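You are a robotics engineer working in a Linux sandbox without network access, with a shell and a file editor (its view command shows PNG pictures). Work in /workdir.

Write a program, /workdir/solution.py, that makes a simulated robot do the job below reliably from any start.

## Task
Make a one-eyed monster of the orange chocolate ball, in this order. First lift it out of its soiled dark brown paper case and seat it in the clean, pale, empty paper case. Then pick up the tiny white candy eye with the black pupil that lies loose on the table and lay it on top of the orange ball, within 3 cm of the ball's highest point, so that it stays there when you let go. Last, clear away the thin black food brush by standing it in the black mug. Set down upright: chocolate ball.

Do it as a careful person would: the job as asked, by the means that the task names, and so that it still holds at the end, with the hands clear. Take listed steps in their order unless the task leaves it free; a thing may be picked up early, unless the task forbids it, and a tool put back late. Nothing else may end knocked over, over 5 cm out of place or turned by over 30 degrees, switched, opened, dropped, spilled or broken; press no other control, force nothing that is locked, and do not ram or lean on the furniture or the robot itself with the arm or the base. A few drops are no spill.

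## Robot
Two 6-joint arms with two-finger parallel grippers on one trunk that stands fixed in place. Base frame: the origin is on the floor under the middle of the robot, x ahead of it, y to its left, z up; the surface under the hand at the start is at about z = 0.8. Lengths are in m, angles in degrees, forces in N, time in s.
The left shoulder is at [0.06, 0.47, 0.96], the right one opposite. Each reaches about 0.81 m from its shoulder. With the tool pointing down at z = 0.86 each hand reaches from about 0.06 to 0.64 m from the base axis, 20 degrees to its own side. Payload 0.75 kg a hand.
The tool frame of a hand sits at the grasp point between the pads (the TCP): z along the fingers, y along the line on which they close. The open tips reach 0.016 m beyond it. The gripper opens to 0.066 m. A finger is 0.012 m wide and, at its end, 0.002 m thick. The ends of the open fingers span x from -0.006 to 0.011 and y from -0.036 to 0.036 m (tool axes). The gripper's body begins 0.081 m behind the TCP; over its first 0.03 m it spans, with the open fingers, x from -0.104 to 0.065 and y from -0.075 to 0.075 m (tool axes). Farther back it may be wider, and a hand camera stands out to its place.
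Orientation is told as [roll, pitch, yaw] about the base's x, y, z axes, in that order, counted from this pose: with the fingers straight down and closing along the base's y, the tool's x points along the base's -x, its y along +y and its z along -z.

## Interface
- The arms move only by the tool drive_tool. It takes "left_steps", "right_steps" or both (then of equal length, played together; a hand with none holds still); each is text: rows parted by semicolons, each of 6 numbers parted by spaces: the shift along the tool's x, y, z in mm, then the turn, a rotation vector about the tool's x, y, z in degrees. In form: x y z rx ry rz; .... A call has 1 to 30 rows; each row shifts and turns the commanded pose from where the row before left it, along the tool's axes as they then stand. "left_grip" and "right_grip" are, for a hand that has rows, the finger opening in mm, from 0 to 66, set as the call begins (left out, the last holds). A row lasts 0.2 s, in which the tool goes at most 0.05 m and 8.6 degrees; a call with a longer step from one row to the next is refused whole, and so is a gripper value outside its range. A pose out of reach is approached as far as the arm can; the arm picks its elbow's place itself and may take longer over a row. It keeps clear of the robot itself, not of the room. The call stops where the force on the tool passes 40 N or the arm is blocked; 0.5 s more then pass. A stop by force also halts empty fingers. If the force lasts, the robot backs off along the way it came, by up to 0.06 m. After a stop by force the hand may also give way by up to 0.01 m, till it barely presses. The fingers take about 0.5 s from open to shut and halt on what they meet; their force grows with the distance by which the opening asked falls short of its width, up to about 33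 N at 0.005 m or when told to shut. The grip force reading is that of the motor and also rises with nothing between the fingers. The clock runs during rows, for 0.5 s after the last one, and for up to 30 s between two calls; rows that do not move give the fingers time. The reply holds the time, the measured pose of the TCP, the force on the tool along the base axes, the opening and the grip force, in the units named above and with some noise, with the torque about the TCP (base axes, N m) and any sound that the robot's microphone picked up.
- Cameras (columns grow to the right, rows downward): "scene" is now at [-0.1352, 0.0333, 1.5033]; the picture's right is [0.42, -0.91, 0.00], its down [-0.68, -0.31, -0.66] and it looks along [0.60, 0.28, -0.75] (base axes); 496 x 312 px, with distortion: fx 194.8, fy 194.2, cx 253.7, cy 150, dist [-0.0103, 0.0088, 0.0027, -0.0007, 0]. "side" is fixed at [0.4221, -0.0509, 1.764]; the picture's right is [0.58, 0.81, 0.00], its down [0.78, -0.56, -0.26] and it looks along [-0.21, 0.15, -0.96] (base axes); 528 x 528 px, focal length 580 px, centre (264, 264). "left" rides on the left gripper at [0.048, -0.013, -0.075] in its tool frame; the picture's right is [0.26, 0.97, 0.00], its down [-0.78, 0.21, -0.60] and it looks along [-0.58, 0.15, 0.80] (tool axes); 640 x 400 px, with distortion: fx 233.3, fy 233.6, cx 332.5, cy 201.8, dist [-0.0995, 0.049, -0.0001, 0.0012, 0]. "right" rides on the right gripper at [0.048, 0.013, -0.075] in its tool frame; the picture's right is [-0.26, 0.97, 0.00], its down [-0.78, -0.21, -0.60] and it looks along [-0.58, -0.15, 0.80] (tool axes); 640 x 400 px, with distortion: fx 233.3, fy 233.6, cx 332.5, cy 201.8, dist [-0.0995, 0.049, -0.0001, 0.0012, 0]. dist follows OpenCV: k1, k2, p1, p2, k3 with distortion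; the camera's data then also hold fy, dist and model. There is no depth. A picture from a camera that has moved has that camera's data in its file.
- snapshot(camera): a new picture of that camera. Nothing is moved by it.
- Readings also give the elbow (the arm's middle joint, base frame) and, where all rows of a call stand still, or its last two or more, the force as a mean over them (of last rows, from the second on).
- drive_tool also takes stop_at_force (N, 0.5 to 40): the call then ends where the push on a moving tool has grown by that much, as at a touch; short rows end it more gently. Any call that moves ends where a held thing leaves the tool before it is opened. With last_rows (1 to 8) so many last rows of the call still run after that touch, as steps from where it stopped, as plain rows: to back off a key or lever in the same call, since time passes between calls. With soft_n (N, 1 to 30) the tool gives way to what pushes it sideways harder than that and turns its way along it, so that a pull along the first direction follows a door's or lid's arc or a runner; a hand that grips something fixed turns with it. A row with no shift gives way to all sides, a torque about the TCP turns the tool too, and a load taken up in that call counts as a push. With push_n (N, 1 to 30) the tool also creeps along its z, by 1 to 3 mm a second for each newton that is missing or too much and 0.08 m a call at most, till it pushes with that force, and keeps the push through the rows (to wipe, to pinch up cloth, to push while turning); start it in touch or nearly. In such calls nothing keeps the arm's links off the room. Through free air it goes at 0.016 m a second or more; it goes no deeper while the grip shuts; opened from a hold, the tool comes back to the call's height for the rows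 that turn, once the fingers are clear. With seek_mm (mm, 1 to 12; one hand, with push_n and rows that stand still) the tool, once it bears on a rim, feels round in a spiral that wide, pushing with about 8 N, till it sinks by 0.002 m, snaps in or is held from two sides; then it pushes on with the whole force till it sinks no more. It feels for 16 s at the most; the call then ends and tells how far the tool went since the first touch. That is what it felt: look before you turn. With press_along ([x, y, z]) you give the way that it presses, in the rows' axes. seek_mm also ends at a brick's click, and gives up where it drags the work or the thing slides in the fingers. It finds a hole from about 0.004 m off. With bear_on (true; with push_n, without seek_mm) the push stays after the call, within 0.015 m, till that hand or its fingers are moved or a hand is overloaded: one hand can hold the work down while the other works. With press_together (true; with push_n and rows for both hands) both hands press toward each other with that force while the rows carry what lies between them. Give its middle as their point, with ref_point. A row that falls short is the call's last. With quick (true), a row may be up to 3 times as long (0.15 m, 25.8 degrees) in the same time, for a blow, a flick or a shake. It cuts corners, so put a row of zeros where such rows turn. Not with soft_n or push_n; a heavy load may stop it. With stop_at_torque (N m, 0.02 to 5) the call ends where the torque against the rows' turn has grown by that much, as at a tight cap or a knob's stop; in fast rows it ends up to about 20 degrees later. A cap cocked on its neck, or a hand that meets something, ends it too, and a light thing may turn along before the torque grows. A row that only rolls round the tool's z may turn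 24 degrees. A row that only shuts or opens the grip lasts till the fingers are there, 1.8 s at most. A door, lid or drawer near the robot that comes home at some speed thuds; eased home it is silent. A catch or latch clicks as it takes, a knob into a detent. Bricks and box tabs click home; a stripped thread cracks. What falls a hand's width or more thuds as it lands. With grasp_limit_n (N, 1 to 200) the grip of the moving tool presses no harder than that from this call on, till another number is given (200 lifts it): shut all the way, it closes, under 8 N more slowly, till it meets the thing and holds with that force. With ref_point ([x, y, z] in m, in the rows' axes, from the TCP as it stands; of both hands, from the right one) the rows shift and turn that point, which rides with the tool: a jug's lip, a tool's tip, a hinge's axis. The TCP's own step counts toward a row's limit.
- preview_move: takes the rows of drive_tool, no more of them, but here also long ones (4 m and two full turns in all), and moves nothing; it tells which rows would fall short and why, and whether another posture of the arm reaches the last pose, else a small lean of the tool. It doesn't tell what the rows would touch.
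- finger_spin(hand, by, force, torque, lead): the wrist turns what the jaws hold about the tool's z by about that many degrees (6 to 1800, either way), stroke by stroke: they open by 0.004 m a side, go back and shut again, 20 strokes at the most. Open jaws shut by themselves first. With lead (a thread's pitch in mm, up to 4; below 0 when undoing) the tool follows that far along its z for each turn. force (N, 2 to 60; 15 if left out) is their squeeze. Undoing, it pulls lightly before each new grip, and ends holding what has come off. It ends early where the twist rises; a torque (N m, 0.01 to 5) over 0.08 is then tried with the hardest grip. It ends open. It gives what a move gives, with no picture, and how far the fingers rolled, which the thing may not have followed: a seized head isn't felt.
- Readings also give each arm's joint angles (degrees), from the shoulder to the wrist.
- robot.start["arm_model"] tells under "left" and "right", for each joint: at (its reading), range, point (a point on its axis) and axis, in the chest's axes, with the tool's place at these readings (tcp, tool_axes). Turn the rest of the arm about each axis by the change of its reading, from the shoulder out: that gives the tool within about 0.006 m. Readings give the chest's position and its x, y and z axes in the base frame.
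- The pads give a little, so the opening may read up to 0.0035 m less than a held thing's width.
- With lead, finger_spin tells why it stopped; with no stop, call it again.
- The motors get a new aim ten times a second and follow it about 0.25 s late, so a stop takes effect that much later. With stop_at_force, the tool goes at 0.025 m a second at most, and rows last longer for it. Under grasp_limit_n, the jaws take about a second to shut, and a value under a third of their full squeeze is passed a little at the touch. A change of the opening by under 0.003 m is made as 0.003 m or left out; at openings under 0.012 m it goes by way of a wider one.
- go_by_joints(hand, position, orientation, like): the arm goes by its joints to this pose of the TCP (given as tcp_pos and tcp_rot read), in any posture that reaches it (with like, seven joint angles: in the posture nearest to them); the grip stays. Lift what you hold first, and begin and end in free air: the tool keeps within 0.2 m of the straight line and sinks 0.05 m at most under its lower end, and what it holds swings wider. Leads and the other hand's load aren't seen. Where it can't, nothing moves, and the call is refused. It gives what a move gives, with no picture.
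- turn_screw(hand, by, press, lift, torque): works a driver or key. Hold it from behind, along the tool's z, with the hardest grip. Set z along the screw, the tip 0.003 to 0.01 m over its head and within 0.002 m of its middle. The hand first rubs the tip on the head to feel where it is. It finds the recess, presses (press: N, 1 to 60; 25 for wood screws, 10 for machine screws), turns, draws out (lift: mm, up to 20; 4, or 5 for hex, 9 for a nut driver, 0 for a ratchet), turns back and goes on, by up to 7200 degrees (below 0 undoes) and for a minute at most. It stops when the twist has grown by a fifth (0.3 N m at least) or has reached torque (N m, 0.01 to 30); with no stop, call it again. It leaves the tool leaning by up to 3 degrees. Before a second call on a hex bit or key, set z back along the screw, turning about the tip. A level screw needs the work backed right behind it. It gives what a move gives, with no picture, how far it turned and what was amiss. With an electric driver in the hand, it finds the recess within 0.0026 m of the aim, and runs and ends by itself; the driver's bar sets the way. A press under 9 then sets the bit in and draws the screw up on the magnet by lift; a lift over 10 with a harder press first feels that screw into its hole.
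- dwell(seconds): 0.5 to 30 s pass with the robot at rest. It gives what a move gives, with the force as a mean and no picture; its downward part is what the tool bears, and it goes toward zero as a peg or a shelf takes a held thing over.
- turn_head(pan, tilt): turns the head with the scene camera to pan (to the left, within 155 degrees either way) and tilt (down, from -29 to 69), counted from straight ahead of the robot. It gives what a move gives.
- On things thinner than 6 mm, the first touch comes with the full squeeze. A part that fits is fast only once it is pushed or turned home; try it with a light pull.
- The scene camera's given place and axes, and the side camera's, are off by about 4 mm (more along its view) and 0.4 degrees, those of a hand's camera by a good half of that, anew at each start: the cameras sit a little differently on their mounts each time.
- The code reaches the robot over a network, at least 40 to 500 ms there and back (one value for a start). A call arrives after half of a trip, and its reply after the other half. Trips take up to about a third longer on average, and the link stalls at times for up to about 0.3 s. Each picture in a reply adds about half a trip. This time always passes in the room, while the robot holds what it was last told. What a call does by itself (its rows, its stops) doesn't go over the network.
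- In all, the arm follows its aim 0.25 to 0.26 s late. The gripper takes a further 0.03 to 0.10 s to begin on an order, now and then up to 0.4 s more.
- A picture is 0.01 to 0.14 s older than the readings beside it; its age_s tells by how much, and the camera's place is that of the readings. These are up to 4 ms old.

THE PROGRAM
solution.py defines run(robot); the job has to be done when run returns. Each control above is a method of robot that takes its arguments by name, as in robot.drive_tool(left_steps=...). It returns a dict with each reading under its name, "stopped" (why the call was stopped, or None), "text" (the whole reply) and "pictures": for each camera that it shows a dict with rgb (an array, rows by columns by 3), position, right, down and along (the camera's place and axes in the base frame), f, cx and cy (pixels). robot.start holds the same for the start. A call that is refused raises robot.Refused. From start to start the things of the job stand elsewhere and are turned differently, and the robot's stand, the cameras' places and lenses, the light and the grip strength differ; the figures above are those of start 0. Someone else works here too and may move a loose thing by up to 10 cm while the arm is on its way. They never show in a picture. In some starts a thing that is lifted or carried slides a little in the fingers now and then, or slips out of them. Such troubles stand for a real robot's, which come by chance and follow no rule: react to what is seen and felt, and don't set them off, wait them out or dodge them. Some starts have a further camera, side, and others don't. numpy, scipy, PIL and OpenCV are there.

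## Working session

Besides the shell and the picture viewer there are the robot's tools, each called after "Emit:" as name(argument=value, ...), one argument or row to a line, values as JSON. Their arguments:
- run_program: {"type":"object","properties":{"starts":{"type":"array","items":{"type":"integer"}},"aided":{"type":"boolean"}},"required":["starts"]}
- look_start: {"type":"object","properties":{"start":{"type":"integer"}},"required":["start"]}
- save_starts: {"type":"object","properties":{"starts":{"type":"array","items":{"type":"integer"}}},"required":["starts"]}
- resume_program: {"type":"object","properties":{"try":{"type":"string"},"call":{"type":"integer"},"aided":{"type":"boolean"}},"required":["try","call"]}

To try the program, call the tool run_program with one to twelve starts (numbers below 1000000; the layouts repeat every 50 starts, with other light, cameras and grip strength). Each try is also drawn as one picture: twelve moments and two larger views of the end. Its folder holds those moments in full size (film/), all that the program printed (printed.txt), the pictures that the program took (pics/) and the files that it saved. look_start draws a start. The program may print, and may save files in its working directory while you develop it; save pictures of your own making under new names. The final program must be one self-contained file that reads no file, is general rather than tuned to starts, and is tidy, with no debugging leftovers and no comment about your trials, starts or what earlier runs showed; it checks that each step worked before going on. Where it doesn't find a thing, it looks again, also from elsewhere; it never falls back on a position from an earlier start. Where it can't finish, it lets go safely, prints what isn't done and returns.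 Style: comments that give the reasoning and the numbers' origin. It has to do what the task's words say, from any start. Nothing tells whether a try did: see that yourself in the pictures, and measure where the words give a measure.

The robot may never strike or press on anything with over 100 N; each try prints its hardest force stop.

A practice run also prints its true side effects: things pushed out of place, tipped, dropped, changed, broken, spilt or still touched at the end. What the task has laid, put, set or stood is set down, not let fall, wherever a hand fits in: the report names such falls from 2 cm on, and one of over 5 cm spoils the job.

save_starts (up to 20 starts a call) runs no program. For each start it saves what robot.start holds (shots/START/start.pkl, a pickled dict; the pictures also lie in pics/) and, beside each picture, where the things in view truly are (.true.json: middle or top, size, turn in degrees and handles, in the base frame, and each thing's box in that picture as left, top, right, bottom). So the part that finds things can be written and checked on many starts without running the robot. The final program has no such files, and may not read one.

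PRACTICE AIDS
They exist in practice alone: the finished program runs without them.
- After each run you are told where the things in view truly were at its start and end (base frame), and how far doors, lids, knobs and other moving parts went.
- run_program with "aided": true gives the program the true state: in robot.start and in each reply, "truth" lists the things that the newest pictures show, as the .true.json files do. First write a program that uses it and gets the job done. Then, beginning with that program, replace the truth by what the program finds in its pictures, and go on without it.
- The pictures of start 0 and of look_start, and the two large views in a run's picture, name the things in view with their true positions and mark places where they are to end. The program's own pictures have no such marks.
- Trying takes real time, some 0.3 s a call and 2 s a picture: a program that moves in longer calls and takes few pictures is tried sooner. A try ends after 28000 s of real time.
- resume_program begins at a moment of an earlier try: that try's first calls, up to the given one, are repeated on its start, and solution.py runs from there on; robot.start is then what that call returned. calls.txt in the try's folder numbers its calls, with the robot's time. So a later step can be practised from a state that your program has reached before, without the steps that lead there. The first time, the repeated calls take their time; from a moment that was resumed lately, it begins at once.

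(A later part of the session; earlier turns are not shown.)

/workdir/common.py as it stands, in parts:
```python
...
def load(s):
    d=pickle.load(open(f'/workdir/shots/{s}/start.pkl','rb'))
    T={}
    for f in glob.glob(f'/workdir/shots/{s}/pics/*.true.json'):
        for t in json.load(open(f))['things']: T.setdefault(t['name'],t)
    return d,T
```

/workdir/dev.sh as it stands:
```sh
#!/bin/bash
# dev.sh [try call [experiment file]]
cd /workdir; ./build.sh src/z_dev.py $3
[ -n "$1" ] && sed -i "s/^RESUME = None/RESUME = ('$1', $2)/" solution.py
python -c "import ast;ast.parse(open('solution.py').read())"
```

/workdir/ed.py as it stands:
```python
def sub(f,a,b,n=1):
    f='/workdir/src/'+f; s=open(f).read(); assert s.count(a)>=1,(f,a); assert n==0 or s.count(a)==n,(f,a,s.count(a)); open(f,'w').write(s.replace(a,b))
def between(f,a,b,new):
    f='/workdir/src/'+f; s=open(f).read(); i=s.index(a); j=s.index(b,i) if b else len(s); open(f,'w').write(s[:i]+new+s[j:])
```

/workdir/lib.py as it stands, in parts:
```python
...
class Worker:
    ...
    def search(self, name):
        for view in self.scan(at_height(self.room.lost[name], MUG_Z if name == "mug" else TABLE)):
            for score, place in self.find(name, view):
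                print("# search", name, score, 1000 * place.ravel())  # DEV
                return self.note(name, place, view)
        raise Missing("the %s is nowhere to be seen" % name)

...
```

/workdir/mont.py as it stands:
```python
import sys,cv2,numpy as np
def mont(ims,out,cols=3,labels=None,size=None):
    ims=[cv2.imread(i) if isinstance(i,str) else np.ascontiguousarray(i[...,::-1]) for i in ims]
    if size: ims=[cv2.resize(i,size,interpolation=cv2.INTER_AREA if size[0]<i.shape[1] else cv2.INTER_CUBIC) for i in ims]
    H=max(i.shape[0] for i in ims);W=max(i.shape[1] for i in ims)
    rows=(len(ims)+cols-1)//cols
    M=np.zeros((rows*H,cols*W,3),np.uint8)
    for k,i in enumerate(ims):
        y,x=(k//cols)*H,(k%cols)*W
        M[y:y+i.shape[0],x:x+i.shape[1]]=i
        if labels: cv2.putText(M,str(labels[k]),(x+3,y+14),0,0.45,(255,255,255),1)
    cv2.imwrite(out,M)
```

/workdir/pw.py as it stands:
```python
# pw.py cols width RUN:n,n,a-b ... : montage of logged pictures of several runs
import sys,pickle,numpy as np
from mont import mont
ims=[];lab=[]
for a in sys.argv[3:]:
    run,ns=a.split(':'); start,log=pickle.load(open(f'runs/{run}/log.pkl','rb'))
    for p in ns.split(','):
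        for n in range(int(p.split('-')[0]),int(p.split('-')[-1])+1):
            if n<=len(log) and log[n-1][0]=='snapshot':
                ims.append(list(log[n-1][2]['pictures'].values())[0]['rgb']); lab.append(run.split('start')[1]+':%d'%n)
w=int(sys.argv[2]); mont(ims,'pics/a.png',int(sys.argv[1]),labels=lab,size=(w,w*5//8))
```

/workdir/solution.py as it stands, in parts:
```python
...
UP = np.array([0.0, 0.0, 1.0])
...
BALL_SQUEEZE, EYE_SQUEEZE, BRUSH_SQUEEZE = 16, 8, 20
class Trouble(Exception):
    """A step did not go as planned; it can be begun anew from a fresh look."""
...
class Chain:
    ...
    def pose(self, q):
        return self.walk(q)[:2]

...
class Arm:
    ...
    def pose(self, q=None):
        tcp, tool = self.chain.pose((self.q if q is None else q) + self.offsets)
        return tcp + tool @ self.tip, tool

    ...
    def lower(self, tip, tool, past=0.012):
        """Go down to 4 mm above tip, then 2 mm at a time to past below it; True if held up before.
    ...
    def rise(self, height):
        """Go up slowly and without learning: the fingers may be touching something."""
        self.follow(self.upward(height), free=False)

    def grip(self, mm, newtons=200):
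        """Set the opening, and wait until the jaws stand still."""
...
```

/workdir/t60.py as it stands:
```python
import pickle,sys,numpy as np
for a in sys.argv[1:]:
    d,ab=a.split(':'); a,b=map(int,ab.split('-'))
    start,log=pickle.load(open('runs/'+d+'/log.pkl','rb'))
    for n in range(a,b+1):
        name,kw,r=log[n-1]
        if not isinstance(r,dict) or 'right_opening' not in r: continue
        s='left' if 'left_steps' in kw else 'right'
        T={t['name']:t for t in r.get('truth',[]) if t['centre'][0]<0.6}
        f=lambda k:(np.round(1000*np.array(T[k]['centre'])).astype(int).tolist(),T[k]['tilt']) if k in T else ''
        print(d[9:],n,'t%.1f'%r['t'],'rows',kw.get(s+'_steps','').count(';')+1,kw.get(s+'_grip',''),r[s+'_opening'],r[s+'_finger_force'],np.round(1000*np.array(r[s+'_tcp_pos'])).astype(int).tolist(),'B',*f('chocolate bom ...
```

```bash
cd /workdir && for s in 1 2 5 7; do echo == $s; grep -e 'foot' -e plan -e Trouble -e 'search' -e 'seated' runs/024_start$s/out.txt | cut -c1-110 | head -21 | tail -20; done; cat > t70.py <<'E'
import pickle,numpy as np,sys
d,ab=sys.argv[1].split(':'); a,b=map(int,ab.split('-'))
start,log=pickle.load(open('runs/%s/log.pkl'%d,'rb'))
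for n in range(a,b+1):
    name,kw,r=log[n-1]
    if not isinstance(r,dict) or 'left_opening' not in r: continue
    s='left' if 'left_steps' in kw else 'right'
    T={t['name']:t for t in r.get('truth',[]) if t['centre'][0]<0.6}
    f=lambda k:(np.round(1000*np.array(T[k]['centre'])).astype(int).tolist(),T[k].get('tilt')) if k in T else ''
    print(n,s[0],kw.get(s+'_grip',''),r[s+'_opening'],r[s+'_finger_force'],np.round(1000*np.array(r[s+'_tcp_pos'])).astype(int).tolist(),*f('chocolate bomb'),*f('paper case'))
E
```

```text
== 1
 34 # plan ball right 35.0 0.6036019366483769 35 0
 49 Trouble: TEST drop
 57 # search ball 0.85 [479.95 -40.16 830.58]
 59 # seated 0.1797317503463016 [-6.5  -5.8  -2.63] 0.8316308563615085
 61 # seated 0.06053664819980766 [-0.9   6.8  -2.04] 0.8310410132683397
 63 # seated 0.13203377659300589 [-7.9   3.3  -2.68] 0.8316794884639093
 66 # seated 0.05426935612901592 [-0.9   6.1  -2.29] 0.8312932527789988
 66 # plan ball left 29.999999999999996 0.6081078974952059 30 0
 87 # see foot [43.5 60.  80. ] 0.8083333333333333 0.46625726108092397 34.26795291322471
 87 # foot [ 0.43 -0.01  0.9 ] 25.0 0.5469552832180988
102 # seated 0.5817651271145954 [ 2.6   0.5  -5.66] 0.8346566135680655
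== 2
 51 Trouble: TEST drop
 59 # search ball 0.7833333333333333 [ 532.12 -144.18  832.4 ]
 61 # seated 0.2763749597334582 [  2.6  -10.    -2.67] 0.8316690375470854
 63 # seated 0.22726640661726277 [ 0.5 -4.4 -2.5] 0.83149568726128
 65 # seated 0.30493756830925994 [ 8.9   9.6  -3.63] 0.8326304281779834
 67 # seated 0.2155661613027983 [ 9.6  -3.7  -2.36] 0.8313630789499743
 67 # plan ball right 29.999999999999996 0.5426568137438068 30 0
 69 Trouble: the clean case has moved
 72 # plan ball right 39.99999999999999 0.5781203287077094 40 0
 91 # see foot [33.51 90.   90.  ] 0.8583333333333333 0.4622746801341575 94.48769546053063
 91 # foot [-0.09 -0.3   0.95] 29.999999999999996 38.755494201618134
116 Trouble: the right arm was stopped: stopped in row 4 (right hand): the force on the tool passed its limit 
154 Trouble: the fingers don't open
191 Trouble: the fingers don't open
225 Trouble: the fingers don't open
259 Trouble: the fingers don't open
293 Trouble: the fingers don't open
326 Trouble: the fingers don't open
355 Trouble: the fingers don't open
386 Trouble: the fingers don't open
== 5
 34 # plan ball right 35.0 0.5963244648509118 35 0
 55 Trouble: TEST drop
 63 # search ball 0.8583333333333333 [433.5  -28.44 829.92]
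 65 # seated 0.06602876692231255 [ 3.3   1.9  -0.64] 0.8296430449824619
 67 # seated 0.1023338126656114 [-2.3   3.3   0.27] 0.8287311227535286
 69 # seated 0.1100010123929989 [-1.6 -2.3 -1.8] 0.8307950497704666
 72 # seated 0.06762699905335082 [ 8.9  5.4 -4.4] 0.8333994329228702
 72 # plan ball left 20.0 0.7172968268957505 20 0
 93 # see foot [33.17 60.   80.  ] 0.9083333333333333 0.43095308931559934 44.392740466757296
 93 # foot [ 0.26 -0.01  0.97] 14.999999999999998 0.8755871197489556
108 # seated 0.37686769800144365 [-0.2  -3.   -6.32] 0.835321029677975
== 7
 54 Trouble: TEST drop
 66 # search ball 0.9 [356.04 133.23 833.  ]
 69 # seated 0.13543223681202213 [ 4.    0.5  -1.73] 0.8307341508756239
 71 # seated 0.14662091151031525 [-3.    8.2  -2.05] 0.8310453768604366
 73 # seated 0.1301638762844052 [-6.5   7.5  -2.05] 0.8310516539861988
 76 # seated 0.13420589790773746 [ 0.5  -3.   -1.51] 0.8305110085033829
 76 # plan ball left 10.0 0.8952802448803352 10 0
 78 Trouble: the clean case isn't where it was
 91 # search clean case 0.725 [ 457.98 -166.98  829.  ]
 91 # plan ball right 29.999999999999996 0.6407439947474445 30 0
 94 Trouble: the clean case isn't where it was
 99 # search clean case 0.6 [ 457.06 -165.61  829.  ]
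 99 # plan ball right 35.0 0.7404517392017507 35 0
120 # see foot [11.93 80.   80.  ] 0.8833333333333333 0.19580386283826837 79.21233432427162
127 # see foot [58.31 20.   80.  ] 0.8333333333333334 0.1637193485029473 68.74405652566038
133 # see foot [44.51 80.   80.  ] 0.7166666666666667 0.12508713651898037 81.92897515379323
137 # see foot [47.43 80.   80.  ] 0.8416666666666667 0.6141491172622755 88.5332432245927
137 # foot [0.14 0.73 0.67] 10.0 46.527798409966756
154 # seated 0.6161237658324326 [-0.9   0.5  -0.77] 0.8297656780632502
154 # plan ball right 10.0 1.074182751257414 55 2
```

```bash
cd /workdir && python t70.py 024_start2:94-120 | awk 'NR<4 || NR%1==0' | cut -c1-100; grep '# in hand' runs/024_start2/out.txt | head -2; python pw.py 3 500 024_start2:91-99
```

```text
95 r  0.0621 14.3 [479, 71, 851] [475, 79, 841] 40 [476, 80, 814] 0
96 r  0.0621 14.2 [480, 70, 854] [476, 79, 843] 40 [476, 80, 814] 0
97 r  0.0621 14.5 [480, 70, 854] [476, 79, 843] 40 [476, 80, 814] 0
98 r  0.0621 14.6 [480, 71, 856] [476, 80, 846] 40 [476, 80, 814] 0
100 r  0.0621 14.3 [481, 72, 844] [476, 81, 833] 40 [476, 80, 814] 0
101 r  0.0621 13.8 [482, 73, 843] [477, 82, 833] 40 [476, 81, 814] 0
102 r  0.0621 14.1 [482, 73, 843] [477, 82, 833] 40 [476, 81, 814] 0
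103 r  0.0621 13.9 [482, 73, 843] [477, 82, 833] 41 [476, 81, 814] 0
104 r 66 0.0634 0.0 [482, 73, 843] [477, 81, 833] 42 [476, 81, 814] 0
105 r  0.0634 0.1 [482, 73, 843] [477, 82, 833] 42 [476, 82, 814] 0
106 r 0 0.0618 20.2 [481, 72, 842] [476, 80, 833] 42 [476, 81, 814] 0
107 r  0.0618 19.3 [481, 72, 842] [476, 80, 833] 42 [476, 81, 814] 0
108 r  0.0618 19.7 [481, 72, 842] [476, 80, 833] 42 [476, 81, 814] 0
109 r 66 0.0636 0.1 [481, 72, 842] [476, 80, 833] 43 [476, 82, 815] 1
110 r  0.0636 0.1 [481, 72, 842] [476, 81, 833] 43 [476, 82, 815] 1
111 r 0 0.0619 18.9 [482, 72, 842] [477, 80, 833] 43 [477, 82, 815] 0
112 r  0.0619 18.3 [482, 72, 842] [477, 80, 833] 43 [477, 82, 815] 0
113 r  0.0619 18.5 [482, 72, 844] [476, 80, 835] 43 [475, 81, 817] 1
114 r 66 0.0629 0.1 [482, 73, 849] [477, 81, 841] 44 [476, 82, 822] 2
115 r  0.0629 0.0 [482, 73, 849] [477, 81, 841] 44 [476, 82, 823] 2
116 r 0 0.0615 21.3 [482, 73, 847] [476, 81, 839] 44 [475, 83, 821] 3
117 r  0.0615 21.1 [481, 73, 846] [476, 81, 838] 44 [475, 83, 820] 3
118 r  0.0616 21.2 [484, 74, 909] [479, 83, 901] 45 [479, 85, 883] 4
119 r  0.0616 21.2 [531, -152, 894] [532, -140, 895] 52 [537, -140, 877] 12
120 r  0.0616 21.2 [530, -154, 856] [531, -141, 857] 52 [537, -141, 839] 12
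 94 # in hand [-1.19 -0.22 -7.86] 0.0621 14.7 0.35833333333333334
 99 # in hand [-0.5 -0.1 -8.6] 0.0621 14.6 0.49166666666666664
```

View /workdir/pics/a.png

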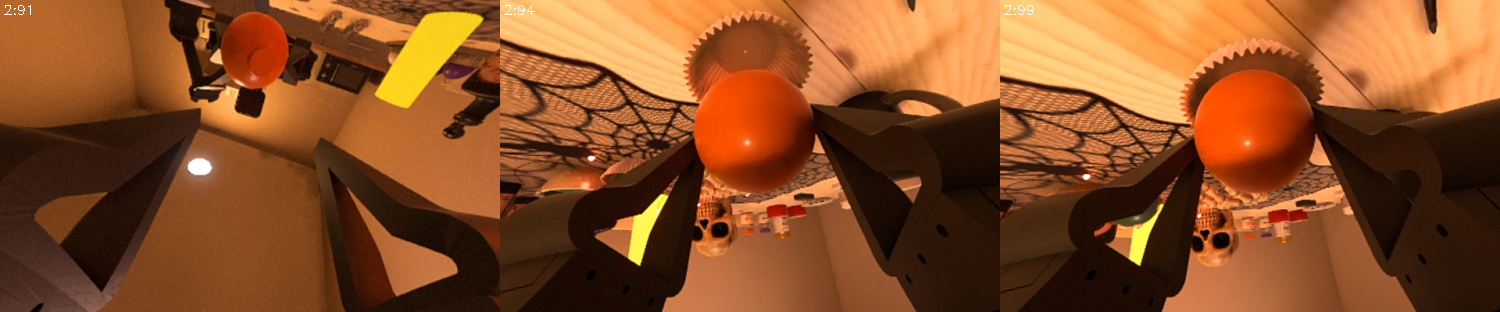

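```bash
cd /workdir && cat > t71.py <<'E'
import pickle,numpy as np,sys,glob,re
for d in sorted(sum((glob.glob('runs/%s_*'%b) for b in sys.argv[1:]),[])):
    L=open(d+'/out.txt').read().split('\n')
    start,log=pickle.load(open(d+'/log.pkl','rb'))
    lean=None;held=None;out=[]
    for l in L:
        if '# plan ball' in l: lean=l.split()[5][:4]
        if '# in hand' in l: held=re.search(r'\[(.*)\]',l).group(1).split(); n=int(l[:3])
        if '# seated' in l and held:
            for k in range(n,int(l[:3])):
                name,kw,r=log[k]
                s='left' if 'left_steps' in kw else 'right'
                if kw.get(s+'_grip')==66:
                    out.append('%s z%s x%s o%.1f'%(lean,held[2],held[0],1000*r[s+'_opening'])); break
            held=None
    print(d[5:].replace('_start',':'),*out,end=' | ')
E
python t71.py 022 024 020 019
```

```text
019:11 29.9 z-6.86 x0.06 o65.5 | 019:2 35.0 z-6.57 x-0.5 o65.0 | 019:6 35.0 z-5.96 x0.66 o66.0 | 019:9 25.0 z-5.83 x0.94 o65.1 | 020:11 29.9 z-6.02 x-0.8 o65.5 | 020:2 35.0 z-5.85 x-0.34 o66.0 | 020:6 35.0 z-6.01 x0.56 o65.8 | 020:9 25.0 z-5.95 x1.49 o65.5 | 022:23 29.9 z-6.72 x1.75 o65.9 | 022:24 | 022:25 29.9 z-5.72 x-0.11 o65.8 | 022:26 29.9 z-6.52 x1.27 o66.1 | 022:27 25.0 z-6.51 x0.47 o65.3 | 022:28 40.0 z-6.31 x-0.18 o64.9 | 022:29 20.0 z-6.03 x-0.17 o65.8 | 022:30 29.9 z-6.32 x0.59 o66.1 | 022:31 35.0 z-2.56 x4. o66.0 | 022:32 25.0 z-6.51 x1.55 o65.4 | 022:33 25.0 z-6.19 x0.77 o65.6 | 022:34 25.0 z-6.57 x1.55 o65.6 | 024:1 29.9 z-8.19 x0.28 o64.9 | 024:2 | 024:4 29.9 z-6.23 x1.38 o65.8 | 024:5 20.0 z-7.89 x0.03 o65.0 | 024:7 35.0 z-7.46 x-0.26 o65.0 10.0 z-6.95 x0.75 o65.3 | 024:9 10.0 z-6.09 x2.47 o65.9 | 
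```

```bash
cd /workdir && sed -i "s/out.append('%s z%s x%s o%.1f'%(lean,held\[2\],held\[0\],1000\*r\[s+'_opening'\]))/out.append(' '.join('%.1f'%(1000*log[j][2][s+'_opening']) for j in range(k,k+4))+' dz'+str([round(1000*t['centre'][2]) for j in (k,k+1,k+2) for t in log[j][2].get('truth',[]) if t['name']=='paper case' and t['centre'][0]<0.6]))/" t71.py && python t71.py 022 024 019
```

```text
Traceback (most recent call last):
  File "/workdir/t71.py", line 14, in <module>
    out.append(' '.join('%.1f'%(1000*log[j][2][s+'_opening']) for j in range(k,k+4))+' dz'+str([round(1000*t['centre'][2]) for j in (k,k+1,k+2) for t in log[j][2].get('truth',[]) if t['name']=='paper case' and t['centre'][0]<0.6])); break
               ~~~~~~~~^^^^^^^^^^^^^^^^^^^^^^^^^^^^^^^^^^^^^^^^^^^^^^^^^^^^^^^^^^^^^
  File "/workdir/t71.py", line 14, in <genexpr>
    out.append(' '.join('%.1f'%(1000*log[j][2][s+'_opening']) for j in range(k,k+4))+' dz'+str([round(1000*t['centre'][2]) for j in (k,k+1,k+2) for t in log[j][2].get('truth',[]) if t['name']=='paper case' and t['centre'][0]<0.6])); break
                                     ~~~~~~~~~^^^^^^^^^^^^^^
KeyError: 'left_opening'
```

```bash
cd /workdir && sed -i "s/log\[j\]\[2\]\[s+'_opening'\]/log[j][2].get(s+'_opening',0)/" t71.py && python t71.py 022 024 019
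```

```text
019:11 65.5 65.9 65.9 0.0 dz[814, 814, 814] | 019:2 65.0 65.0 66.0 66.0 dz[815, 815, 814] | 019:6 66.0 66.0 66.0 66.0 dz[814, 814, 814] | 019:9 65.1 65.9 65.9 65.9 dz[815, 814, 814] | 022:23 65.9 65.9 65.9 0.0 dz[815, 814, 814] | 022:24 | 022:25 65.8 66.0 66.0 66.0 dz[815, 814, 814] | 022:26 66.1 66.1 66.1 0.0 dz[815, 814, 814] | 022:27 65.3 66.1 66.1 0.0 dz[815, 814, 814] | 022:28 64.9 64.9 66.0 66.0 dz[815, 815, 814] | 022:29 65.8 66.0 66.0 0.0 dz[814, 814, 814] | 022:30 66.1 66.1 66.1 66.1 dz[815, 814, 814] | 022:31 66.0 66.0 66.0 66.0 dz[814, 814, 814] | 022:32 65.4 66.0 66.0 66.0 dz[815, 814, 814] | 022:33 65.6 65.9 65.9 65.9 dz[815, 814, 814] | 022:34 65.6 66.0 66.0 0.0 dz[815, 814, 814] | 024:1 64.9 64.9 66.0 66.0 dz[815, 815, 814] | 024:2 | 024:4 65.8 66.0 66.0 0.0 dz[815, 814, 814] | 024:5 65.0 65.0 65.9 65.9 dz[815, 815, 814] | 024:7 65.0 65.0 66.0 66.0 dz[814, 814, 814] 65.3 66.0 66.0 0.0 dz[814, 814, 814] | 024:9 65.9 65.9 65.9 0.0 dz[814, 814, 814] | 
```

```bash
cd /workdir && cat > t72.py <<'E'
import sys,glob,re,numpy as np
v=[]
for d in sorted(sum((glob.glob('runs/%s_*'%b) for b in sys.argv[1:]),[])):
    last=None;on=False
    for l in open(d+'/out.txt'):
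        if '# in hand' in l: on=True;last=None
        elif '# touch' in l and on: last=float(re.search(r'\[(.*)\]',l).group(1).split()[2])
        elif on and last is not None: v.append(last);on=False
print(np.sort(v),np.mean(v),np.std(v))
E
python t72.py 016 017 018 019 020 021 022 023 024
```

```text
[-0.66 -0.54 -0.14  0.17  0.27  0.38  0.41  0.79  0.93  0.95  1.03  1.13
  1.37  1.42  1.42  1.43  1.43  1.47  1.52  1.58  1.67  1.7   1.7   1.78
  1.78  1.85  1.88  1.89  1.94  2.01  2.02  2.1   2.11  2.15  2.35  2.38
  2.38  2.43  2.43  2.45  2.46  2.48  2.49  2.56  2.56  2.63  2.66  2.83
  2.95  3.3   3.46  3.5   3.61  3.78  3.83  4.27  4.36] 1.9489473684210525 1.095226779705602
```

```bash
cd /workdir && cat > e57.py <<'E'
from ed import *
between('h_work.py','''        arm.grip(hold.mm)
        for height in''','        self.hold, arm.load = None','''        if hold.name == "ball" and place is not None:
            # At full depth the fingers would jam in the case as they open.
            arm.lower(arm.pose()[0] + 0.003 * UP, arm.pose()[1], past=0)
        for _ in range(3):
            arm.grip(hold.mm)
            if arm.opening > hold.mm / 1000 - 0.0018:
                break
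            # Higher up there is more room. The gripper may also have left out a change of under
            # 3 mm; a firmer grip makes the change larger.
            arm.grip(0, BALL_SQUEEZE + 8)
            arm.rise(0.004)
        else:
            raise Trouble("the fingers don't open")
''')
E
python e57.py && ./dev.sh && sed -n '/def let_go/,/def put_back/p' solution.py; cat sm.py
```

```text
    def let_go(self, place):
        """Open the jaws, note where the thing should now be, and draw the hand back."""
        hold, arm = self.hold, self.hold.arm
        if hold.name == "ball" and place is not None:
            # At full depth the fingers would jam in the case as they open.
            arm.lower(arm.pose()[0] + 0.003 * UP, arm.pose()[1], past=0)
        for _ in range(3):
            arm.grip(hold.mm)
            if arm.opening > hold.mm / 1000 - 0.0018:
                break
            # Higher up there is more room. The gripper may also have left out a change of under
            # 3 mm; a firmer grip makes the change larger.
            arm.grip(0, BALL_SQUEEZE + 8)
            arm.rise(0.004)
        else:
            raise Trouble("the fingers don't open")
        self.hold, arm.load = None, np.empty((0, 3))
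        if place is not None:
            self.room.note(hold.name, place)
        arm.rise(0.045)

    def put_back(self):
# sm.py BATCH : compact verdicts from the logged truth
import sys,glob,pickle,re,numpy as np
for d in sorted(glob.glob('runs/%s_start*'%sys.argv[1]),key=lambda d:int(d.split('start')[1])):
    start,log=pickle.load(open(d+'/log.pkl','rb')); T={}; holds=[]; t0=None
    for name,kw,r in [('s',{},start)]+log:
        if not isinstance(r,dict): continue
        T.update({t["name"]:t for t in r.get("truth",[]) if t["centre"][0]<0.7})
        g=kw.get('left_grip',kw.get('right_grip'))
        if g==0 and t0 is None: t0=r['t']
        elif g and t0: holds.append(round(r['t']-t0)); t0=None
    out=open(d+'/out.txt').read(); s=''
    if 'chocolate bomb' in T:
        c=lambda n:np.array(T[n]['centre'])*1000
        s='ball %.0f tilt %.0f eye %.0f z%.0f tilt %.0f brush z%.0f'%(np.linalg.norm((c('chocolate bomb')-c('paper case'))[:2]),T['chocolate bomb']['tilt'],np.linalg.norm((c('chocolate bomb')-c('candy eye'))[:2]),c('candy eye')[2],T['candy eye']['tilt'],c('food brush')[2])
    print(d[9:],s,'holds',holds,'slide',[m for m in re.findall(r'in hand \[\s*\S+\s+\S+\s+([-\d.]+)',out)],'order',re.findall(r'plan brush \w+ \S+ (\S+)',out),'dark',[x[:4] for x in re.findall(r'in mug (\S+)',out)])
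```

Emit:
run_program(
  starts=[23,24,28,31,3,13,15,19,35,36],
  aided=true,
)

```text
start 23: the program ran to its end; ended at 303 s after 172 calls; force stops 0; side effects: none; picture: runs/025_start23/film.png
truly, at the start (base frame, m): chocolate bomb middle [0.48, -0.04, 0.833], turned -90.0 degrees; paper case middle [0.49, 0.082, 0.814], turned 10.0 degrees; food brush middle [0.364, 0.17, 0.803], turned -17.0 degrees; mug middle [0.445, 0.294, 0.847], turned 96.0 degrees; soiled paper case middle [0.48, -0.04, 0.814], turned -90.0 degrees; left eye of the bomb middle [0.705, 0.11, 0.866], turned -79.0 degrees
truly, at the end (base frame, m): chocolate bomb middle [0.488, 0.084, 0.833], turned -101.0 degrees; paper case middle [0.49, 0.082, 0.814], turned 10.0 degrees; candy eye middle [0.487, 0.087, 0.867], turned 135.0 degrees; food brush middle [0.453, 0.294, 0.873], turned -107.0 degrees; mug middle [0.445, 0.294, 0.847], turned 96.0 degrees; round piping nozzle middle [0.572, -0.344, 0.814], turned -4.0 degrees; round-tip piping bag middle [0.569, -0.438, 0.82]; grass piping nozzle middle [0.651, -0.344, 0.814], turned -177.0 degrees; grass-tip piping bag middle [0.652, -0.438, 0.821]; soiled paper case middle [0.48, -0.04, 0.814], turned -90.0 degrees; left table drawer middle [0.521, 0.42, 0.683], slid to 0.0 (shut 0.0, open 0.36)
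truly, parts that move: left table drawer slides from 0 (shut) to 360 (open) mm: 0 at the start, 0 to 0 on the way, 0 at the end; right table drawer slides from 0 (shut) to 360 (open) mm: 0 at the start, 0 to 0 on the way, 0 at the end; remote off button slides from 0 (shut) to 2 (open) mm: -0 at the start, -0 to -0 on the way, -0 at the end; remote on button slides from 0 (shut) to 2 (open) mm: -0 at the start, -0 to -0 on the way, -0 at the end
 36 Trouble: the clean case isn't where it was
 43 Trouble: the clean case isn't where it was
 50 Trouble: the clean case isn't where it was
 99 Trouble: the eye isn't where it was
171 All done.

start 24: the program ran to its end; ended at 257 s after 124 calls; force stops 0; side effects: none; picture: runs/025_start24/film.png
truly, at the start (base frame, m): chocolate bomb middle [0.43, -0.04, 0.833], turned -90.0 degrees; paper case middle [0.413, 0.13, 0.814], turned 15.0 degrees; candy eye middle [0.313, 0.015, 0.802], turned 116.0 degrees; food brush middle [0.284, 0.166, 0.803], turned 117.0 degrees; mug middle [0.396, 0.358, 0.847], turned 56.0 degrees; soiled paper case middle [0.43, -0.04, 0.814], turned -90.0 degrees
truly, at the end (base frame, m): chocolate bomb middle [0.416, 0.128, 0.833], turned -79.0 degrees; paper case middle [0.413, 0.13, 0.814], turned 14.0 degrees; candy eye middle [0.417, 0.13, 0.867], turned 134.0 degrees; food brush middle [0.401, 0.33, 0.874], turned 141.0 degrees; mug middle [0.396, 0.358, 0.847], turned 56.0 degrees; round piping nozzle middle [0.522, -0.344, 0.814], turned -4.0 degrees; round-tip piping bag middle [0.519, -0.438, 0.82]; grass piping nozzle middle [0.601, -0.344, 0.814], turned -177.0 degrees; grass-tip piping bag middle [0.602, -0.438, 0.821]; candle remote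 middle [0.58, 0.62, 0.807], turned -90.0 degrees; left table drawer middle [0.471, 0.42, 0.683], slid to 0.0 (shut 0.0, open 0.36); soiled paper case middle [0.43, -0.04, 0.814], turned -90.0 degrees; right table drawer middle [0.471, -0.22, 0.683], slid to 0.0 (shut 0.0, open 0.36)
truly, parts that move: right table drawer slides from 0 (shut) to 360 (open) mm: 0 at the start, 0 to 0 on the way, 0 at the end; left table drawer slides from 0 (shut) to 360 (open) mm: 0 at the start, 0 to 0 on the way, 0 at the end; remote on button slides from 0 (shut) to 2 (open) mm: -0 at the start, -0 to -0 on the way, -0 at the end; remote off button slides from 0 (shut) to 2 (open) mm: -0 at the start, -0 to -0 on the way, -0 at the end
123 All done.

start 28: the program ran to its end; ended at 277 s after 125 calls; force stops 0; side effects: none; picture: runs/025_start28/film.png
truly, at the start (base frame, m): chocolate bomb middle [0.48, -0.09, 0.833], turned -90.0 degrees; paper case middle [0.481, 0.066, 0.814], turned -135.0 degrees; food brush middle [0.35, 0.113, 0.803], turned -90.0 degrees; mug middle [0.42, 0.216, 0.847], turned 76.0 degrees; soiled paper case middle [0.48, -0.09, 0.814], turned -90.0 degrees
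truly, at the end (base frame, m): chocolate bomb middle [0.487, 0.069, 0.833], turned -61.0 degrees; paper case middle [0.484, 0.066, 0.814], turned -135.0 degrees; candy eye middle [0.487, 0.07, 0.867], turned -117.0 degrees; food brush middle [0.425, 0.191, 0.869], turned -46.0 degrees; mug middle [0.42, 0.216, 0.847], turned 76.0 degrees; round piping nozzle middle [0.572, -0.394, 0.814], turned -4.0 degrees; round-tip piping bag middle [0.569, -0.488, 0.82]; soiled paper case middle [0.48, -0.09, 0.814], turned -90.0 degrees; grass piping nozzle middle [0.651, -0.394, 0.814], turned -177.0 degrees; candle remote middle [0.63, 0.57, 0.807], turned -90.0 degrees; right table drawer middle [0.521, -0.27, 0.683], slid to 0.0 (shut 0.0, open 0.36)
truly, parts that move: right table drawer slides from 0 (shut) to 360 (open) mm: 0 at the start, 0 to 0 on the way, 0 at the end; left table drawer slides from 0 (shut) to 360 (open) mm: 0 at the start, 0 to 0 on the way, 0 at the end; remote off button slides from 0 (shut) to 2 (open) mm: -0 at the start, -0 to -0 on the way, -0 at the end; remote on button slides from 0 (shut) to 2 (open) mm: -0 at the start, -0 to -0 on the way, -0 at the end; string lights switch slides from -12 (shut) to 0 (open) mm: -0 at the start, -0 to -0 on the way, -0 at the end
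124 All done.

start 31: the program ran to its end; ended at 251 s after 138 calls; force stops 0; side effects: none; picture: runs/025_start31/film.png
truly, at the start (base frame, m): chocolate bomb middle [0.43, -0.14, 0.833], turned -90.0 degrees; paper case middle [0.408, 0.101, 0.814], turned 28.0 degrees; candy eye middle [0.461, -0.073, 0.802], turned 107.0 degrees; food brush middle [0.315, 0.003, 0.803], turned 177.0 degrees; mug middle [0.392, 0.231, 0.847], turned -177.0 degrees; soiled paper case middle [0.43, -0.14, 0.814], turned -90.0 degrees
truly, at the end (base frame, m): chocolate bomb middle [0.411, 0.1, 0.833], turned -53.0 degrees; paper case middle [0.408, 0.101, 0.814], turned 28.0 degrees; candy eye middle [0.411, 0.1, 0.867], turned 110.0 degrees; food brush middle [0.398, 0.215, 0.874], turned 53.0 degrees; mug middle [0.392, 0.231, 0.847], turned -177.0 degrees; round piping nozzle middle [0.522, -0.444, 0.814], turned -4.0 degrees; soiled paper case middle [0.43, -0.14, 0.814], turned -90.0 degrees; round-tip piping bag middle [0.519, -0.538, 0.82]; candle remote middle [0.58, 0.52, 0.807], turned -90.0 degrees; grass piping nozzle middle [0.601, -0.444, 0.814], turned -177.0 degrees; sponge middle [0.545, 0.67, 0.816]; right table drawer middle [0.471, -0.32, 0.683], slid to 0.0 (shut 0.0, open 0.36); grass-tip piping bag middle [0.602, -0.538, 0.821]; left table drawer middle [0.471, 0.32, 0.683], slid to 0.0 (shut 0.0, open 0.36)
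truly, parts that move: right table drawer slides from 0 (shut) to 360 (open) mm: 0 at the start, 0 to 0 on the way, 0 at the end; left table drawer slides from 0 (shut) to 360 (open) mm: 0 at the start, 0 to 0 on the way, 0 at the end; remote off button slides from 0 (shut) to 2 (open) mm: -0 at the start, -0 to -0 on the way, -0 at the end; dial turns from 0 (shut) to 355 (open) degrees: 0 at the start, 0 to 0 on the way, 0 at the end; remote on button slides from 0 (shut) to 2 (open) mm: -0 at the start, -0 to -0 on the way, -0 at the end; string lights switch slides from -12 (shut) to 0 (open) mm: -0 at the start, -0 to -0 on the way, -0 at the end
137 All done.

start 3: the program ran to its end; ended at 481 s after 231 calls; force stops 0; side effects: candy eye was dropped, not set down; picture: runs/025_start3/film.png
truly, at the start (base frame, m): chocolate bomb middle [0.43, -0.09, 0.833], turned -90.0 degrees; paper case middle [0.397, 0.07, 0.814], turned 30.0 degrees; candy eye middle [0.249, -0.105, 0.802], turned -56.0 degrees; food brush middle [0.318, 0.017, 0.803], turned -85.0 degrees; mug middle [0.38, 0.238, 0.847], turned -156.0 degrees; soiled paper case middle [0.43, -0.09, 0.814], turned -90.0 degrees; skeleton hand ornament middle [0.648, 0.218, 0.821], turned -90.0 degrees; chocolate bomb with eyes middle [0.661, 0.053, 0.833], turned -90.0 degrees
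truly, at the end (base frame, m): chocolate bomb middle [0.42, 0.09, 0.833], turned -74.0 degrees; paper case middle [0.418, 0.091, 0.814], turned 33.0 degrees; candy eye middle [0.189, -0.122, 0.048], turned 52.0 degrees; food brush middle [0.318, 0.017, 0.803], turned -85.0 degrees; mug middle [0.38, 0.238, 0.847], turned -156.0 degrees; round piping nozzle middle [0.522, -0.394, 0.814], turned -4.0 degrees; round-tip piping bag middle [0.519, -0.488, 0.82]; candle remote middle [0.58, 0.57, 0.807], turned -90.0 degrees; grass piping nozzle middle [0.601, -0.394, 0.814], turned -177.0 degrees; soiled paper case middle [0.455, -0.089, 0.814], turned -90.0 degrees; grass-tip piping bag middle [0.602, -0.488, 0.821]; left table drawer middle [0.471, 0.37, 0.683], slid to 0.0 (shut 0.0, open 0.36); right table drawer middle [0.471, -0.27, 0.683], slid to 0.0 (shut 0.0, open 0.36); sponge middle [0.545, 0.72, 0.816]
truly, parts that move: right table drawer slides from 0 (shut) to 360 (open) mm: 0 at the start, 0 to 0 on the way, 0 at the end; left table drawer slides from 0 (shut) to 360 (open) mm: 0 at the start, 0 to 0 on the way, 0 at the end; remote off button slides from 0 (shut) to 2 (open) mm: -0 at the start, -0 to -0 on the way, -0 at the end; remote on button slides from 0 (shut) to 2 (open) mm: -0 at the start, -0 to -0 on the way, -0 at the end; string lights switch slides from -12 (shut) to 0 (open) mm: -0 at the start, -0 to -0 on the way, -0 at the end
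 99 Trouble: the left arm was stopped: stopped in row 6 (left hand): the held thing left the tool; the commanded pose is now the measured one
227 Giving up: the eye is nowhere to be seen
230 Not done: laying the eye on the ball; standing the brush in the mug

start 13: the program ran to its end; ended at 284 s after 159 calls; force stops 0; side effects: none; picture: runs/025_start13/film.png
truly, at the start (base frame, m): chocolate bomb middle [0.48, -0.09, 0.833], turned -90.0 degrees; paper case middle [0.476, 0.03, 0.814], turned -179.0 degrees; candy eye middle [0.303, -0.085, 0.802], turned 169.0 degrees; food brush middle [0.334, 0.063, 0.803], turned -120.0 degrees; mug middle [0.467, 0.153, 0.847], turned 66.0 degrees; soiled paper case middle [0.48, -0.09, 0.814], turned -90.0 degrees; round-tip piping bag middle [0.569, -0.488, 0.82]; teaspoon middle [0.63, -0.67, 0.807], turned 0.0 degrees
truly, at the end (base frame, m): chocolate bomb middle [0.477, 0.029, 0.833], turned -81.0 degrees; paper case middle [0.476, 0.03, 0.814], turned -179.0 degrees; candy eye middle [0.476, 0.031, 0.867], turned -120.0 degrees; food brush middle [0.465, 0.125, 0.869], turned -61.0 degrees; mug middle [0.467, 0.153, 0.847], turned 66.0 degrees; round piping nozzle middle [0.572, -0.394, 0.814], turned -4.0 degrees; round-tip piping bag middle [0.569, -0.488, 0.82]; soiled paper case middle [0.486, -0.052, 0.814], turned -85.0 degrees; grass piping nozzle middle [0.651, -0.394, 0.814], turned -177.0 degrees; candle remote middle [0.63, 0.57, 0.807], turned -90.0 degrees; right table drawer middle [0.521, -0.27, 0.683], slid to 0.0 (shut 0.0, open 0.36)
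truly, parts that move: right table drawer slides from 0 (shut) to 360 (open) mm: 0 at the start, 0 to 0 on the way, 0 at the end; left table drawer slides from 0 (shut) to 360 (open) mm: 0 at the start, 0 to 0 on the way, 0 at the end; remote off button slides from 0 (shut) to 2 (open) mm: -0 at the start, -0 to -0 on the way, -0 at the end; remote on button slides from 0 (shut) to 2 (open) mm: -0 at the start, -0 to -0 on the way, -0 at the end; string lights switch slides from -12 (shut) to 0 (open) mm: -0 at the start, -0 to -0 on the way, -0 at the end
 87 Trouble: the left arm was stopped: stopped in row 9 (left hand): the held thing left the tool; the commanded pose is now the measured one
158 All done.

start 15: the program ran to its end; ended at 212 s after 127 calls; force stops 0; side effects: none; picture: runs/025_start15/film.png
truly, at the start (base frame, m): chocolate bomb middle [0.43, -0.04, 0.833], turned -90.0 degrees; paper case middle [0.436, 0.088, 0.814], turned 172.0 degrees; candy eye middle [0.344, 0.017, 0.802], turned -32.0 degrees; food brush middle [0.353, 0.149, 0.803], turned 100.0 degrees; mug middle [0.418, 0.361, 0.847], turned -73.0 degrees; soiled paper case middle [0.43, -0.04, 0.814], turned -90.0 degrees
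truly, at the end (base frame, m): chocolate bomb middle [0.439, 0.088, 0.833], turned -81.0 degrees; paper case middle [0.436, 0.088, 0.814], turned 172.0 degrees; candy eye middle [0.443, 0.089, 0.867], turned -18.0 degrees; food brush middle [0.431, 0.371, 0.873], turned 153.0 degrees; mug middle [0.418, 0.361, 0.847], turned -73.0 degrees; round piping nozzle middle [0.522, -0.344, 0.814], turned -4.0 degrees; round-tip piping bag middle [0.519, -0.438, 0.82]; grass piping nozzle middle [0.601, -0.344, 0.814], turned -177.0 degrees; grass-tip piping bag middle [0.602, -0.438, 0.821]; soiled paper case middle [0.43, -0.04, 0.814], turned -90.0 degrees; candle remote middle [0.58, 0.62, 0.807], turned -90.0 degrees; left table drawer middle [0.471, 0.42, 0.683], slid to 0.0 (shut 0.0, open 0.36); right table drawer middle [0.471, -0.22, 0.683], slid to 0.0 (shut 0.0, open 0.36)
truly, parts that move: right table drawer slides from 0 (shut) to 360 (open) mm: 0 at the start, 0 to 0 on the way, 0 at the end; left table drawer slides from 0 (shut) to 360 (open) mm: 0 at the start, 0 to 0 on the way, 0 at the end; remote on button slides from 0 (shut) to 2 (open) mm: -0 at the start, -0 to -0 on the way, -0 at the end; remote off button slides from 0 (shut) to 2 (open) mm: -0 at the start, -0 to -0 on the way, -0 at the end
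126 All done.

start 19: the program ran to its end; ended at 318 s after 142 calls; force stops 0; side effects: none; picture: runs/025_start19/film.png
truly, at the start (base frame, m): chocolate bomb middle [0.43, -0.09, 0.833], turned -90.0 degrees; paper case middle [0.42, 0.07, 0.814], turned 166.0 degrees; candy eye middle [0.312, -0.129, 0.802], turned -104.0 degrees; food brush middle [0.351, 0.138, 0.803], turned 92.0 degrees; mug middle [0.368, 0.29, 0.847], turned -167.0 degrees; soiled paper case middle [0.43, -0.09, 0.814], turned -90.0 degrees; left eye of the bomb middle [0.655, 0.06, 0.866], turned -79.0 degrees; right eye of the bomb middle [0.663, 0.043, 0.866], turned -116.0 degrees; skeleton hand ornament middle [0.648, 0.218, 0.821], turned -90.0 degrees; chocolate bomb with eyes middle [0.661, 0.053, 0.833], turned -90.0 degrees; paper case of the bomb with eyes middle [0.662, 0.05, 0.815], turned -70.0 degrees
truly, at the end (base frame, m): chocolate bomb middle [0.421, 0.072, 0.833], turned -80.0 degrees; paper case middle [0.42, 0.07, 0.814], turned 166.0 degrees; candy eye middle [0.416, 0.07, 0.867], turned -101.0 degrees; food brush middle [0.394, 0.313, 0.875], turned -118.0 degrees; mug middle [0.368, 0.29, 0.847], turned -167.0 degrees; round piping nozzle middle [0.522, -0.394, 0.814], turned -4.0 degrees; round-tip piping bag middle [0.519, -0.488, 0.82]; soiled paper case middle [0.43, -0.09, 0.814], turned -90.0 degrees; grass piping nozzle middle [0.601, -0.394, 0.814], turned -177.0 degrees; candle remote middle [0.58, 0.57, 0.807], turned -90.0 degrees; grass-tip piping bag middle [0.602, -0.488, 0.821]; right table drawer middle [0.471, -0.27, 0.683], slid to 0.0 (shut 0.0, open 0.36); left table drawer middle [0.471, 0.37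, 0.683], slid to 0.0 (shut 0.0, open 0.36); sponge middle [0.545, 0.72, 0.816]
truly, parts that move: right table drawer slides from 0 (shut) to 360 (open) mm: 0 at the start, 0 to 0 on the way, 0 at the end; left table drawer slides from 0 (shut) to 360 (open) mm: 0 at the start, 0 to 0 on the way, 0 at the end; remote off button slides from 0 (shut) to 2 (open) mm: -0 at the start, -0 to -0 on the way, -0 at the end; remote on button slides from 0 (shut) to 2 (open) mm: -0 at the start, -0 to -0 on the way, -0 at the end; string lights switch slides from -12 (shut) to 0 (open) mm: -0 at the start, -0 to -0 on the way, -0 at the end
141 All done.

start 35: the program ran to its end; ended at 261 s after 152 calls; force stops 0; side effects: none; picture: runs/025_start35/film.png
truly, at the start (base frame, m): chocolate bomb middle [0.43, -0.09, 0.833], turned -90.0 degrees; paper case middle [0.43, 0.05, 0.814], turned -90.0 degrees; candy eye middle [0.287, 0.009, 0.802], turned -157.0 degrees; food brush middle [0.312, 0.116, 0.803], turned 144.0 degrees; mug middle [0.388, 0.287, 0.847], turned 142.0 degrees; soiled paper case middle [0.43, -0.09, 0.814], turned -90.0 degrees; skeleton hand ornament middle [0.648, 0.218, 0.821], turned -90.0 degrees; chocolate bomb with eyes middle [0.661, 0.053, 0.833], turned -90.0 degrees
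truly, at the end (base frame, m): chocolate bomb middle [0.43, 0.052, 0.833], turned -81.0 degrees; paper case middle [0.43, 0.05, 0.814], turned -90.0 degrees; candy eye middle [0.426, 0.047, 0.866], turned -153.0 degrees; food brush middle [0.411, 0.294, 0.874], turned -115.0 degrees; mug middle [0.388, 0.287, 0.847], turned 143.0 degrees; round piping nozzle middle [0.522, -0.394, 0.814], turned -4.0 degrees; round-tip piping bag middle [0.519, -0.488, 0.82]; soiled paper case middle [0.43, -0.09, 0.814], turned -90.0 degrees; grass piping nozzle middle [0.601, -0.394, 0.814], turned -177.0 degrees; candle remote middle [0.58, 0.57, 0.807], turned -90.0 degrees; grass-tip piping bag middle [0.602, -0.488, 0.821]; right table drawer middle [0.471, -0.27, 0.683], slid to 0.0 (shut 0.0, open 0.36); left table drawer middle [0.471, 0.37, 0.683], slid to 0.0 (shut 0.0, open 0.36); sponge middle [0.545, 0.72, 0.816]
truly, parts that move: right table drawer slides from 0 (shut) to 360 (open) mm: 0 at the start, 0 to 0 on the way, 0 at the end; left table drawer slides from 0 (shut) to 360 (open) mm: 0 at the start, 0 to 0 on the way, 0 at the end; remote on button slides from 0 (shut) to 2 (open) mm: -0 at the start, -0 to -0 on the way, -0 at the end; remote off button slides from 0 (shut) to 2 (open) mm: -0 at the start, -0 to -0 on the way, -0 at the end; string lights switch slides from -12 (shut) to 0 (open) mm: -0 at the start, -0 to -0 on the way, -0 at the end
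151 All done.

start 36: the program ran to its end; ended at 232 s after 133 calls; force stops 0; side effects: none; picture: runs/025_start36/film.png
truly, at the start (base frame, m): chocolate bomb middle [0.48, -0.09, 0.833], turned -90.0 degrees; paper case middle [0.485, 0.096, 0.814], turned -16.0 degrees; candy eye middle [0.325, -0.042, 0.802], turned 45.0 degrees; food brush middle [0.376, 0.197, 0.803], turned -125.0 degrees; mug middle [0.48, 0.218, 0.847], turned 90.0 degrees; soiled paper case middle [0.48, -0.09, 0.814], turned -90.0 degrees
truly, at the end (base frame, m): chocolate bomb middle [0.488, 0.101, 0.833], turned -99.0 degrees; paper case middle [0.487, 0.098, 0.814], turned -16.0 degrees; candy eye middle [0.489, 0.099, 0.867], turned 67.0 degrees; food brush middle [0.485, 0.189, 0.869], turned -63.0 degrees; mug middle [0.48, 0.218, 0.847], turned 90.0 degrees; round piping nozzle middle [0.572, -0.394, 0.814], turned -4.0 degrees; round-tip piping bag middle [0.569, -0.488, 0.82]; soiled paper case middle [0.48, -0.09, 0.814], turned -90.0 degrees; candle remote middle [0.63, 0.57, 0.807], turned -90.0 degrees; grass piping nozzle middle [0.651, -0.394, 0.814], turned -177.0 degrees; left table drawer middle [0.521, 0.37, 0.683], slid to 0.0 (shut 0.0, open 0.36); right table drawer middle [0.521, -0.27, 0.683], slid to 0.0 (shut 0.0, open 0.36); grass-tip piping bag middle [0.652, -0.488, 0.821]
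truly, parts that move: right table drawer slides from 0 (shut) to 360 (open) mm: 0 at the start, 0 to 0 on the way, 0 at the end; left table drawer slides from 0 (shut) to 360 (open) mm: 0 at the start, 0 to 0 on the way, 0 at the end; remote off button slides from 0 (shut) to 2 (open) mm: -0 at the start, -0 to -0 on the way, -0 at the end; remote on button slides from 0 (shut) to 2 (open) mm: -0 at the start, -0 to -0 on the way, -0 at the end; string lights switch slides from -12 (shut) to 0 (open) mm: -0 at the start, -0 to -0 on the way, -0 at the end
132 All done.
```

```bash
cd /workdir && python t60.py 025_start3:92-101 | cut -c1-170; grep -e 'low route' -e 'plan eye' -e 'grip eye' runs/025_start3/out.txt; echo; grep -v -e '# touch' runs/025_start23/out.txt | cut -c1-150 | sed -n 2,28p; python sm.py 025 | cut -c1-60
```

```text
3 92 t167.8 rows 3  0.0243 0.0 [245, -109, 824] B [400, 70, 833] 0 E [249, -105, 802] 0 
3 93 t169.1 rows 3  0.024 0.1 [246, -109, 822] B [400, 70, 833] 0 E [249, -105, 802] 0 
3 94 t170.3 rows 3  0.024 0.1 [246, -110, 822] B [400, 70, 833] 0 E [249, -105, 802] 0 
3 95 t171.3 rows 2  0.024 0.0 [246, -110, 821] B [400, 70, 833] 0 E [249, -105, 802] 0 
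3 97 t173.9 rows 4 0 0.0092 11.5 [242, -112, 822] B [400, 70, 833] 0 E [247, -106, 802] 2 
3 98 t175.0 rows 2  0.0092 11.0 [242, -112, 822] B [400, 70, 833] 0 E [247, -106, 802] 2 
3 99 t177.3 rows 18  0.0 12.7 [276, -62, 834] B [400, 70, 833] 0 E [189, -121, 42] 170 row 6 (left hand): the held thing left the tool; 
3 100 t178.5 rows 3  0.0 12.4 [276, -62, 834] B [400, 70, 833] 0 E [189, -122, 48] 180 
3 101 t180.1 rows 4 24 0.024 0.0 [276, -62, 834] B [400, 70, 833] 0 E [189, -122, 48] 180 
 66 # plan eye left 14.999999999999998 0.8359770750589278 15 0
 98 # grip eye 0.0092 11.0
 98 # low route 15

 34 # found mug [445. 276. 895.]
 34 # found ball [479.6  -36.91 833.  ]
 34 # found clean case [491.19  86.43 829.  ]
 34 # found eye [ 405.16 -102.39  804.  ]
 34 # found brush [289.41 198.17 803.   435.5  152.7  803.  ]
 34 # head [-6.01  7.12  0.   -9.73  9.05  0.   -7.    9.    0.  ] 0.28800000000000014
 34 # plan ball left 29.999999999999996 0.6562533490786913 30 0
 36 # sight clean case []
 36 Trouble: the clean case isn't where it was
 41 # search clean case 0.875 [488.46  83.32 829.  ]
 41 # plan ball left 29.999999999999996 0.6562533490786913 30 0
 43 # sight clean case []
 43 Trouble: the clean case isn't where it was
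 48 # search clean case 0.8333333333333334 [488.32  83.54 829.  ]
 48 # plan ball left 29.999999999999996 0.7026349732190575 30 0
 50 # sight clean case []
 50 Trouble: the clean case isn't where it was
 55 # search clean case 0.8416666666666667 [488.03  83.28 829.  ]
 55 # plan ball left 29.999999999999996 0.7927185506770411 30 0
 57 # sight clean case [array([ 1.96, -0.63,  0.  ])]
 58 # sight mug [array([1., 0., 0.])]
 58 # mug contrast 0.8650603217944056
 60 # sight ball [array([-0.73, -1.03,  0.85]), array([-0.73, -1.03,  0.85]), array([-0.73, -1.03,  0.85])]
 61 # sight mug [array([1., 0., 0.])]
 61 # mug contrast 0.8561284586008494
 65 # sight ball [array([-0.22, -0.01,  0.28]), array([-0.22, -0.01,  0.28]), array([-0.22, -0.01,  0.28])]
 70 # miss [0.03 0.27 0.23]
start3 ball 2 tilt 0 eye 314 z48 tilt 180 brush z803 holds [
start13 ball 1 tilt 0 eye 2 z867 tilt 4 brush z869 holds [19
start15 ball 3 tilt 1 eye 4 z867 tilt 6 brush z873 holds [16
start19 ball 2 tilt 0 eye 5 z867 tilt 9 brush z875 holds [23
start23 ball 3 tilt 0 eye 3 z867 tilt 6 brush z873 holds [18
start24 ball 4 tilt 0 eye 2 z867 tilt 2 brush z874 holds [23
start28 ball 4 tilt 0 eye 1 z867 tilt 3 brush z869 holds [26
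start31 ball 3 tilt 0 eye 0 z867 tilt 1 brush z874 holds [26
start35 ball 2 tilt 0 eye 6 z866 tilt 12 brush z874 holds [2
start36 ball 3 tilt 0 eye 2 z867 tilt 4 brush z869 holds [28
```

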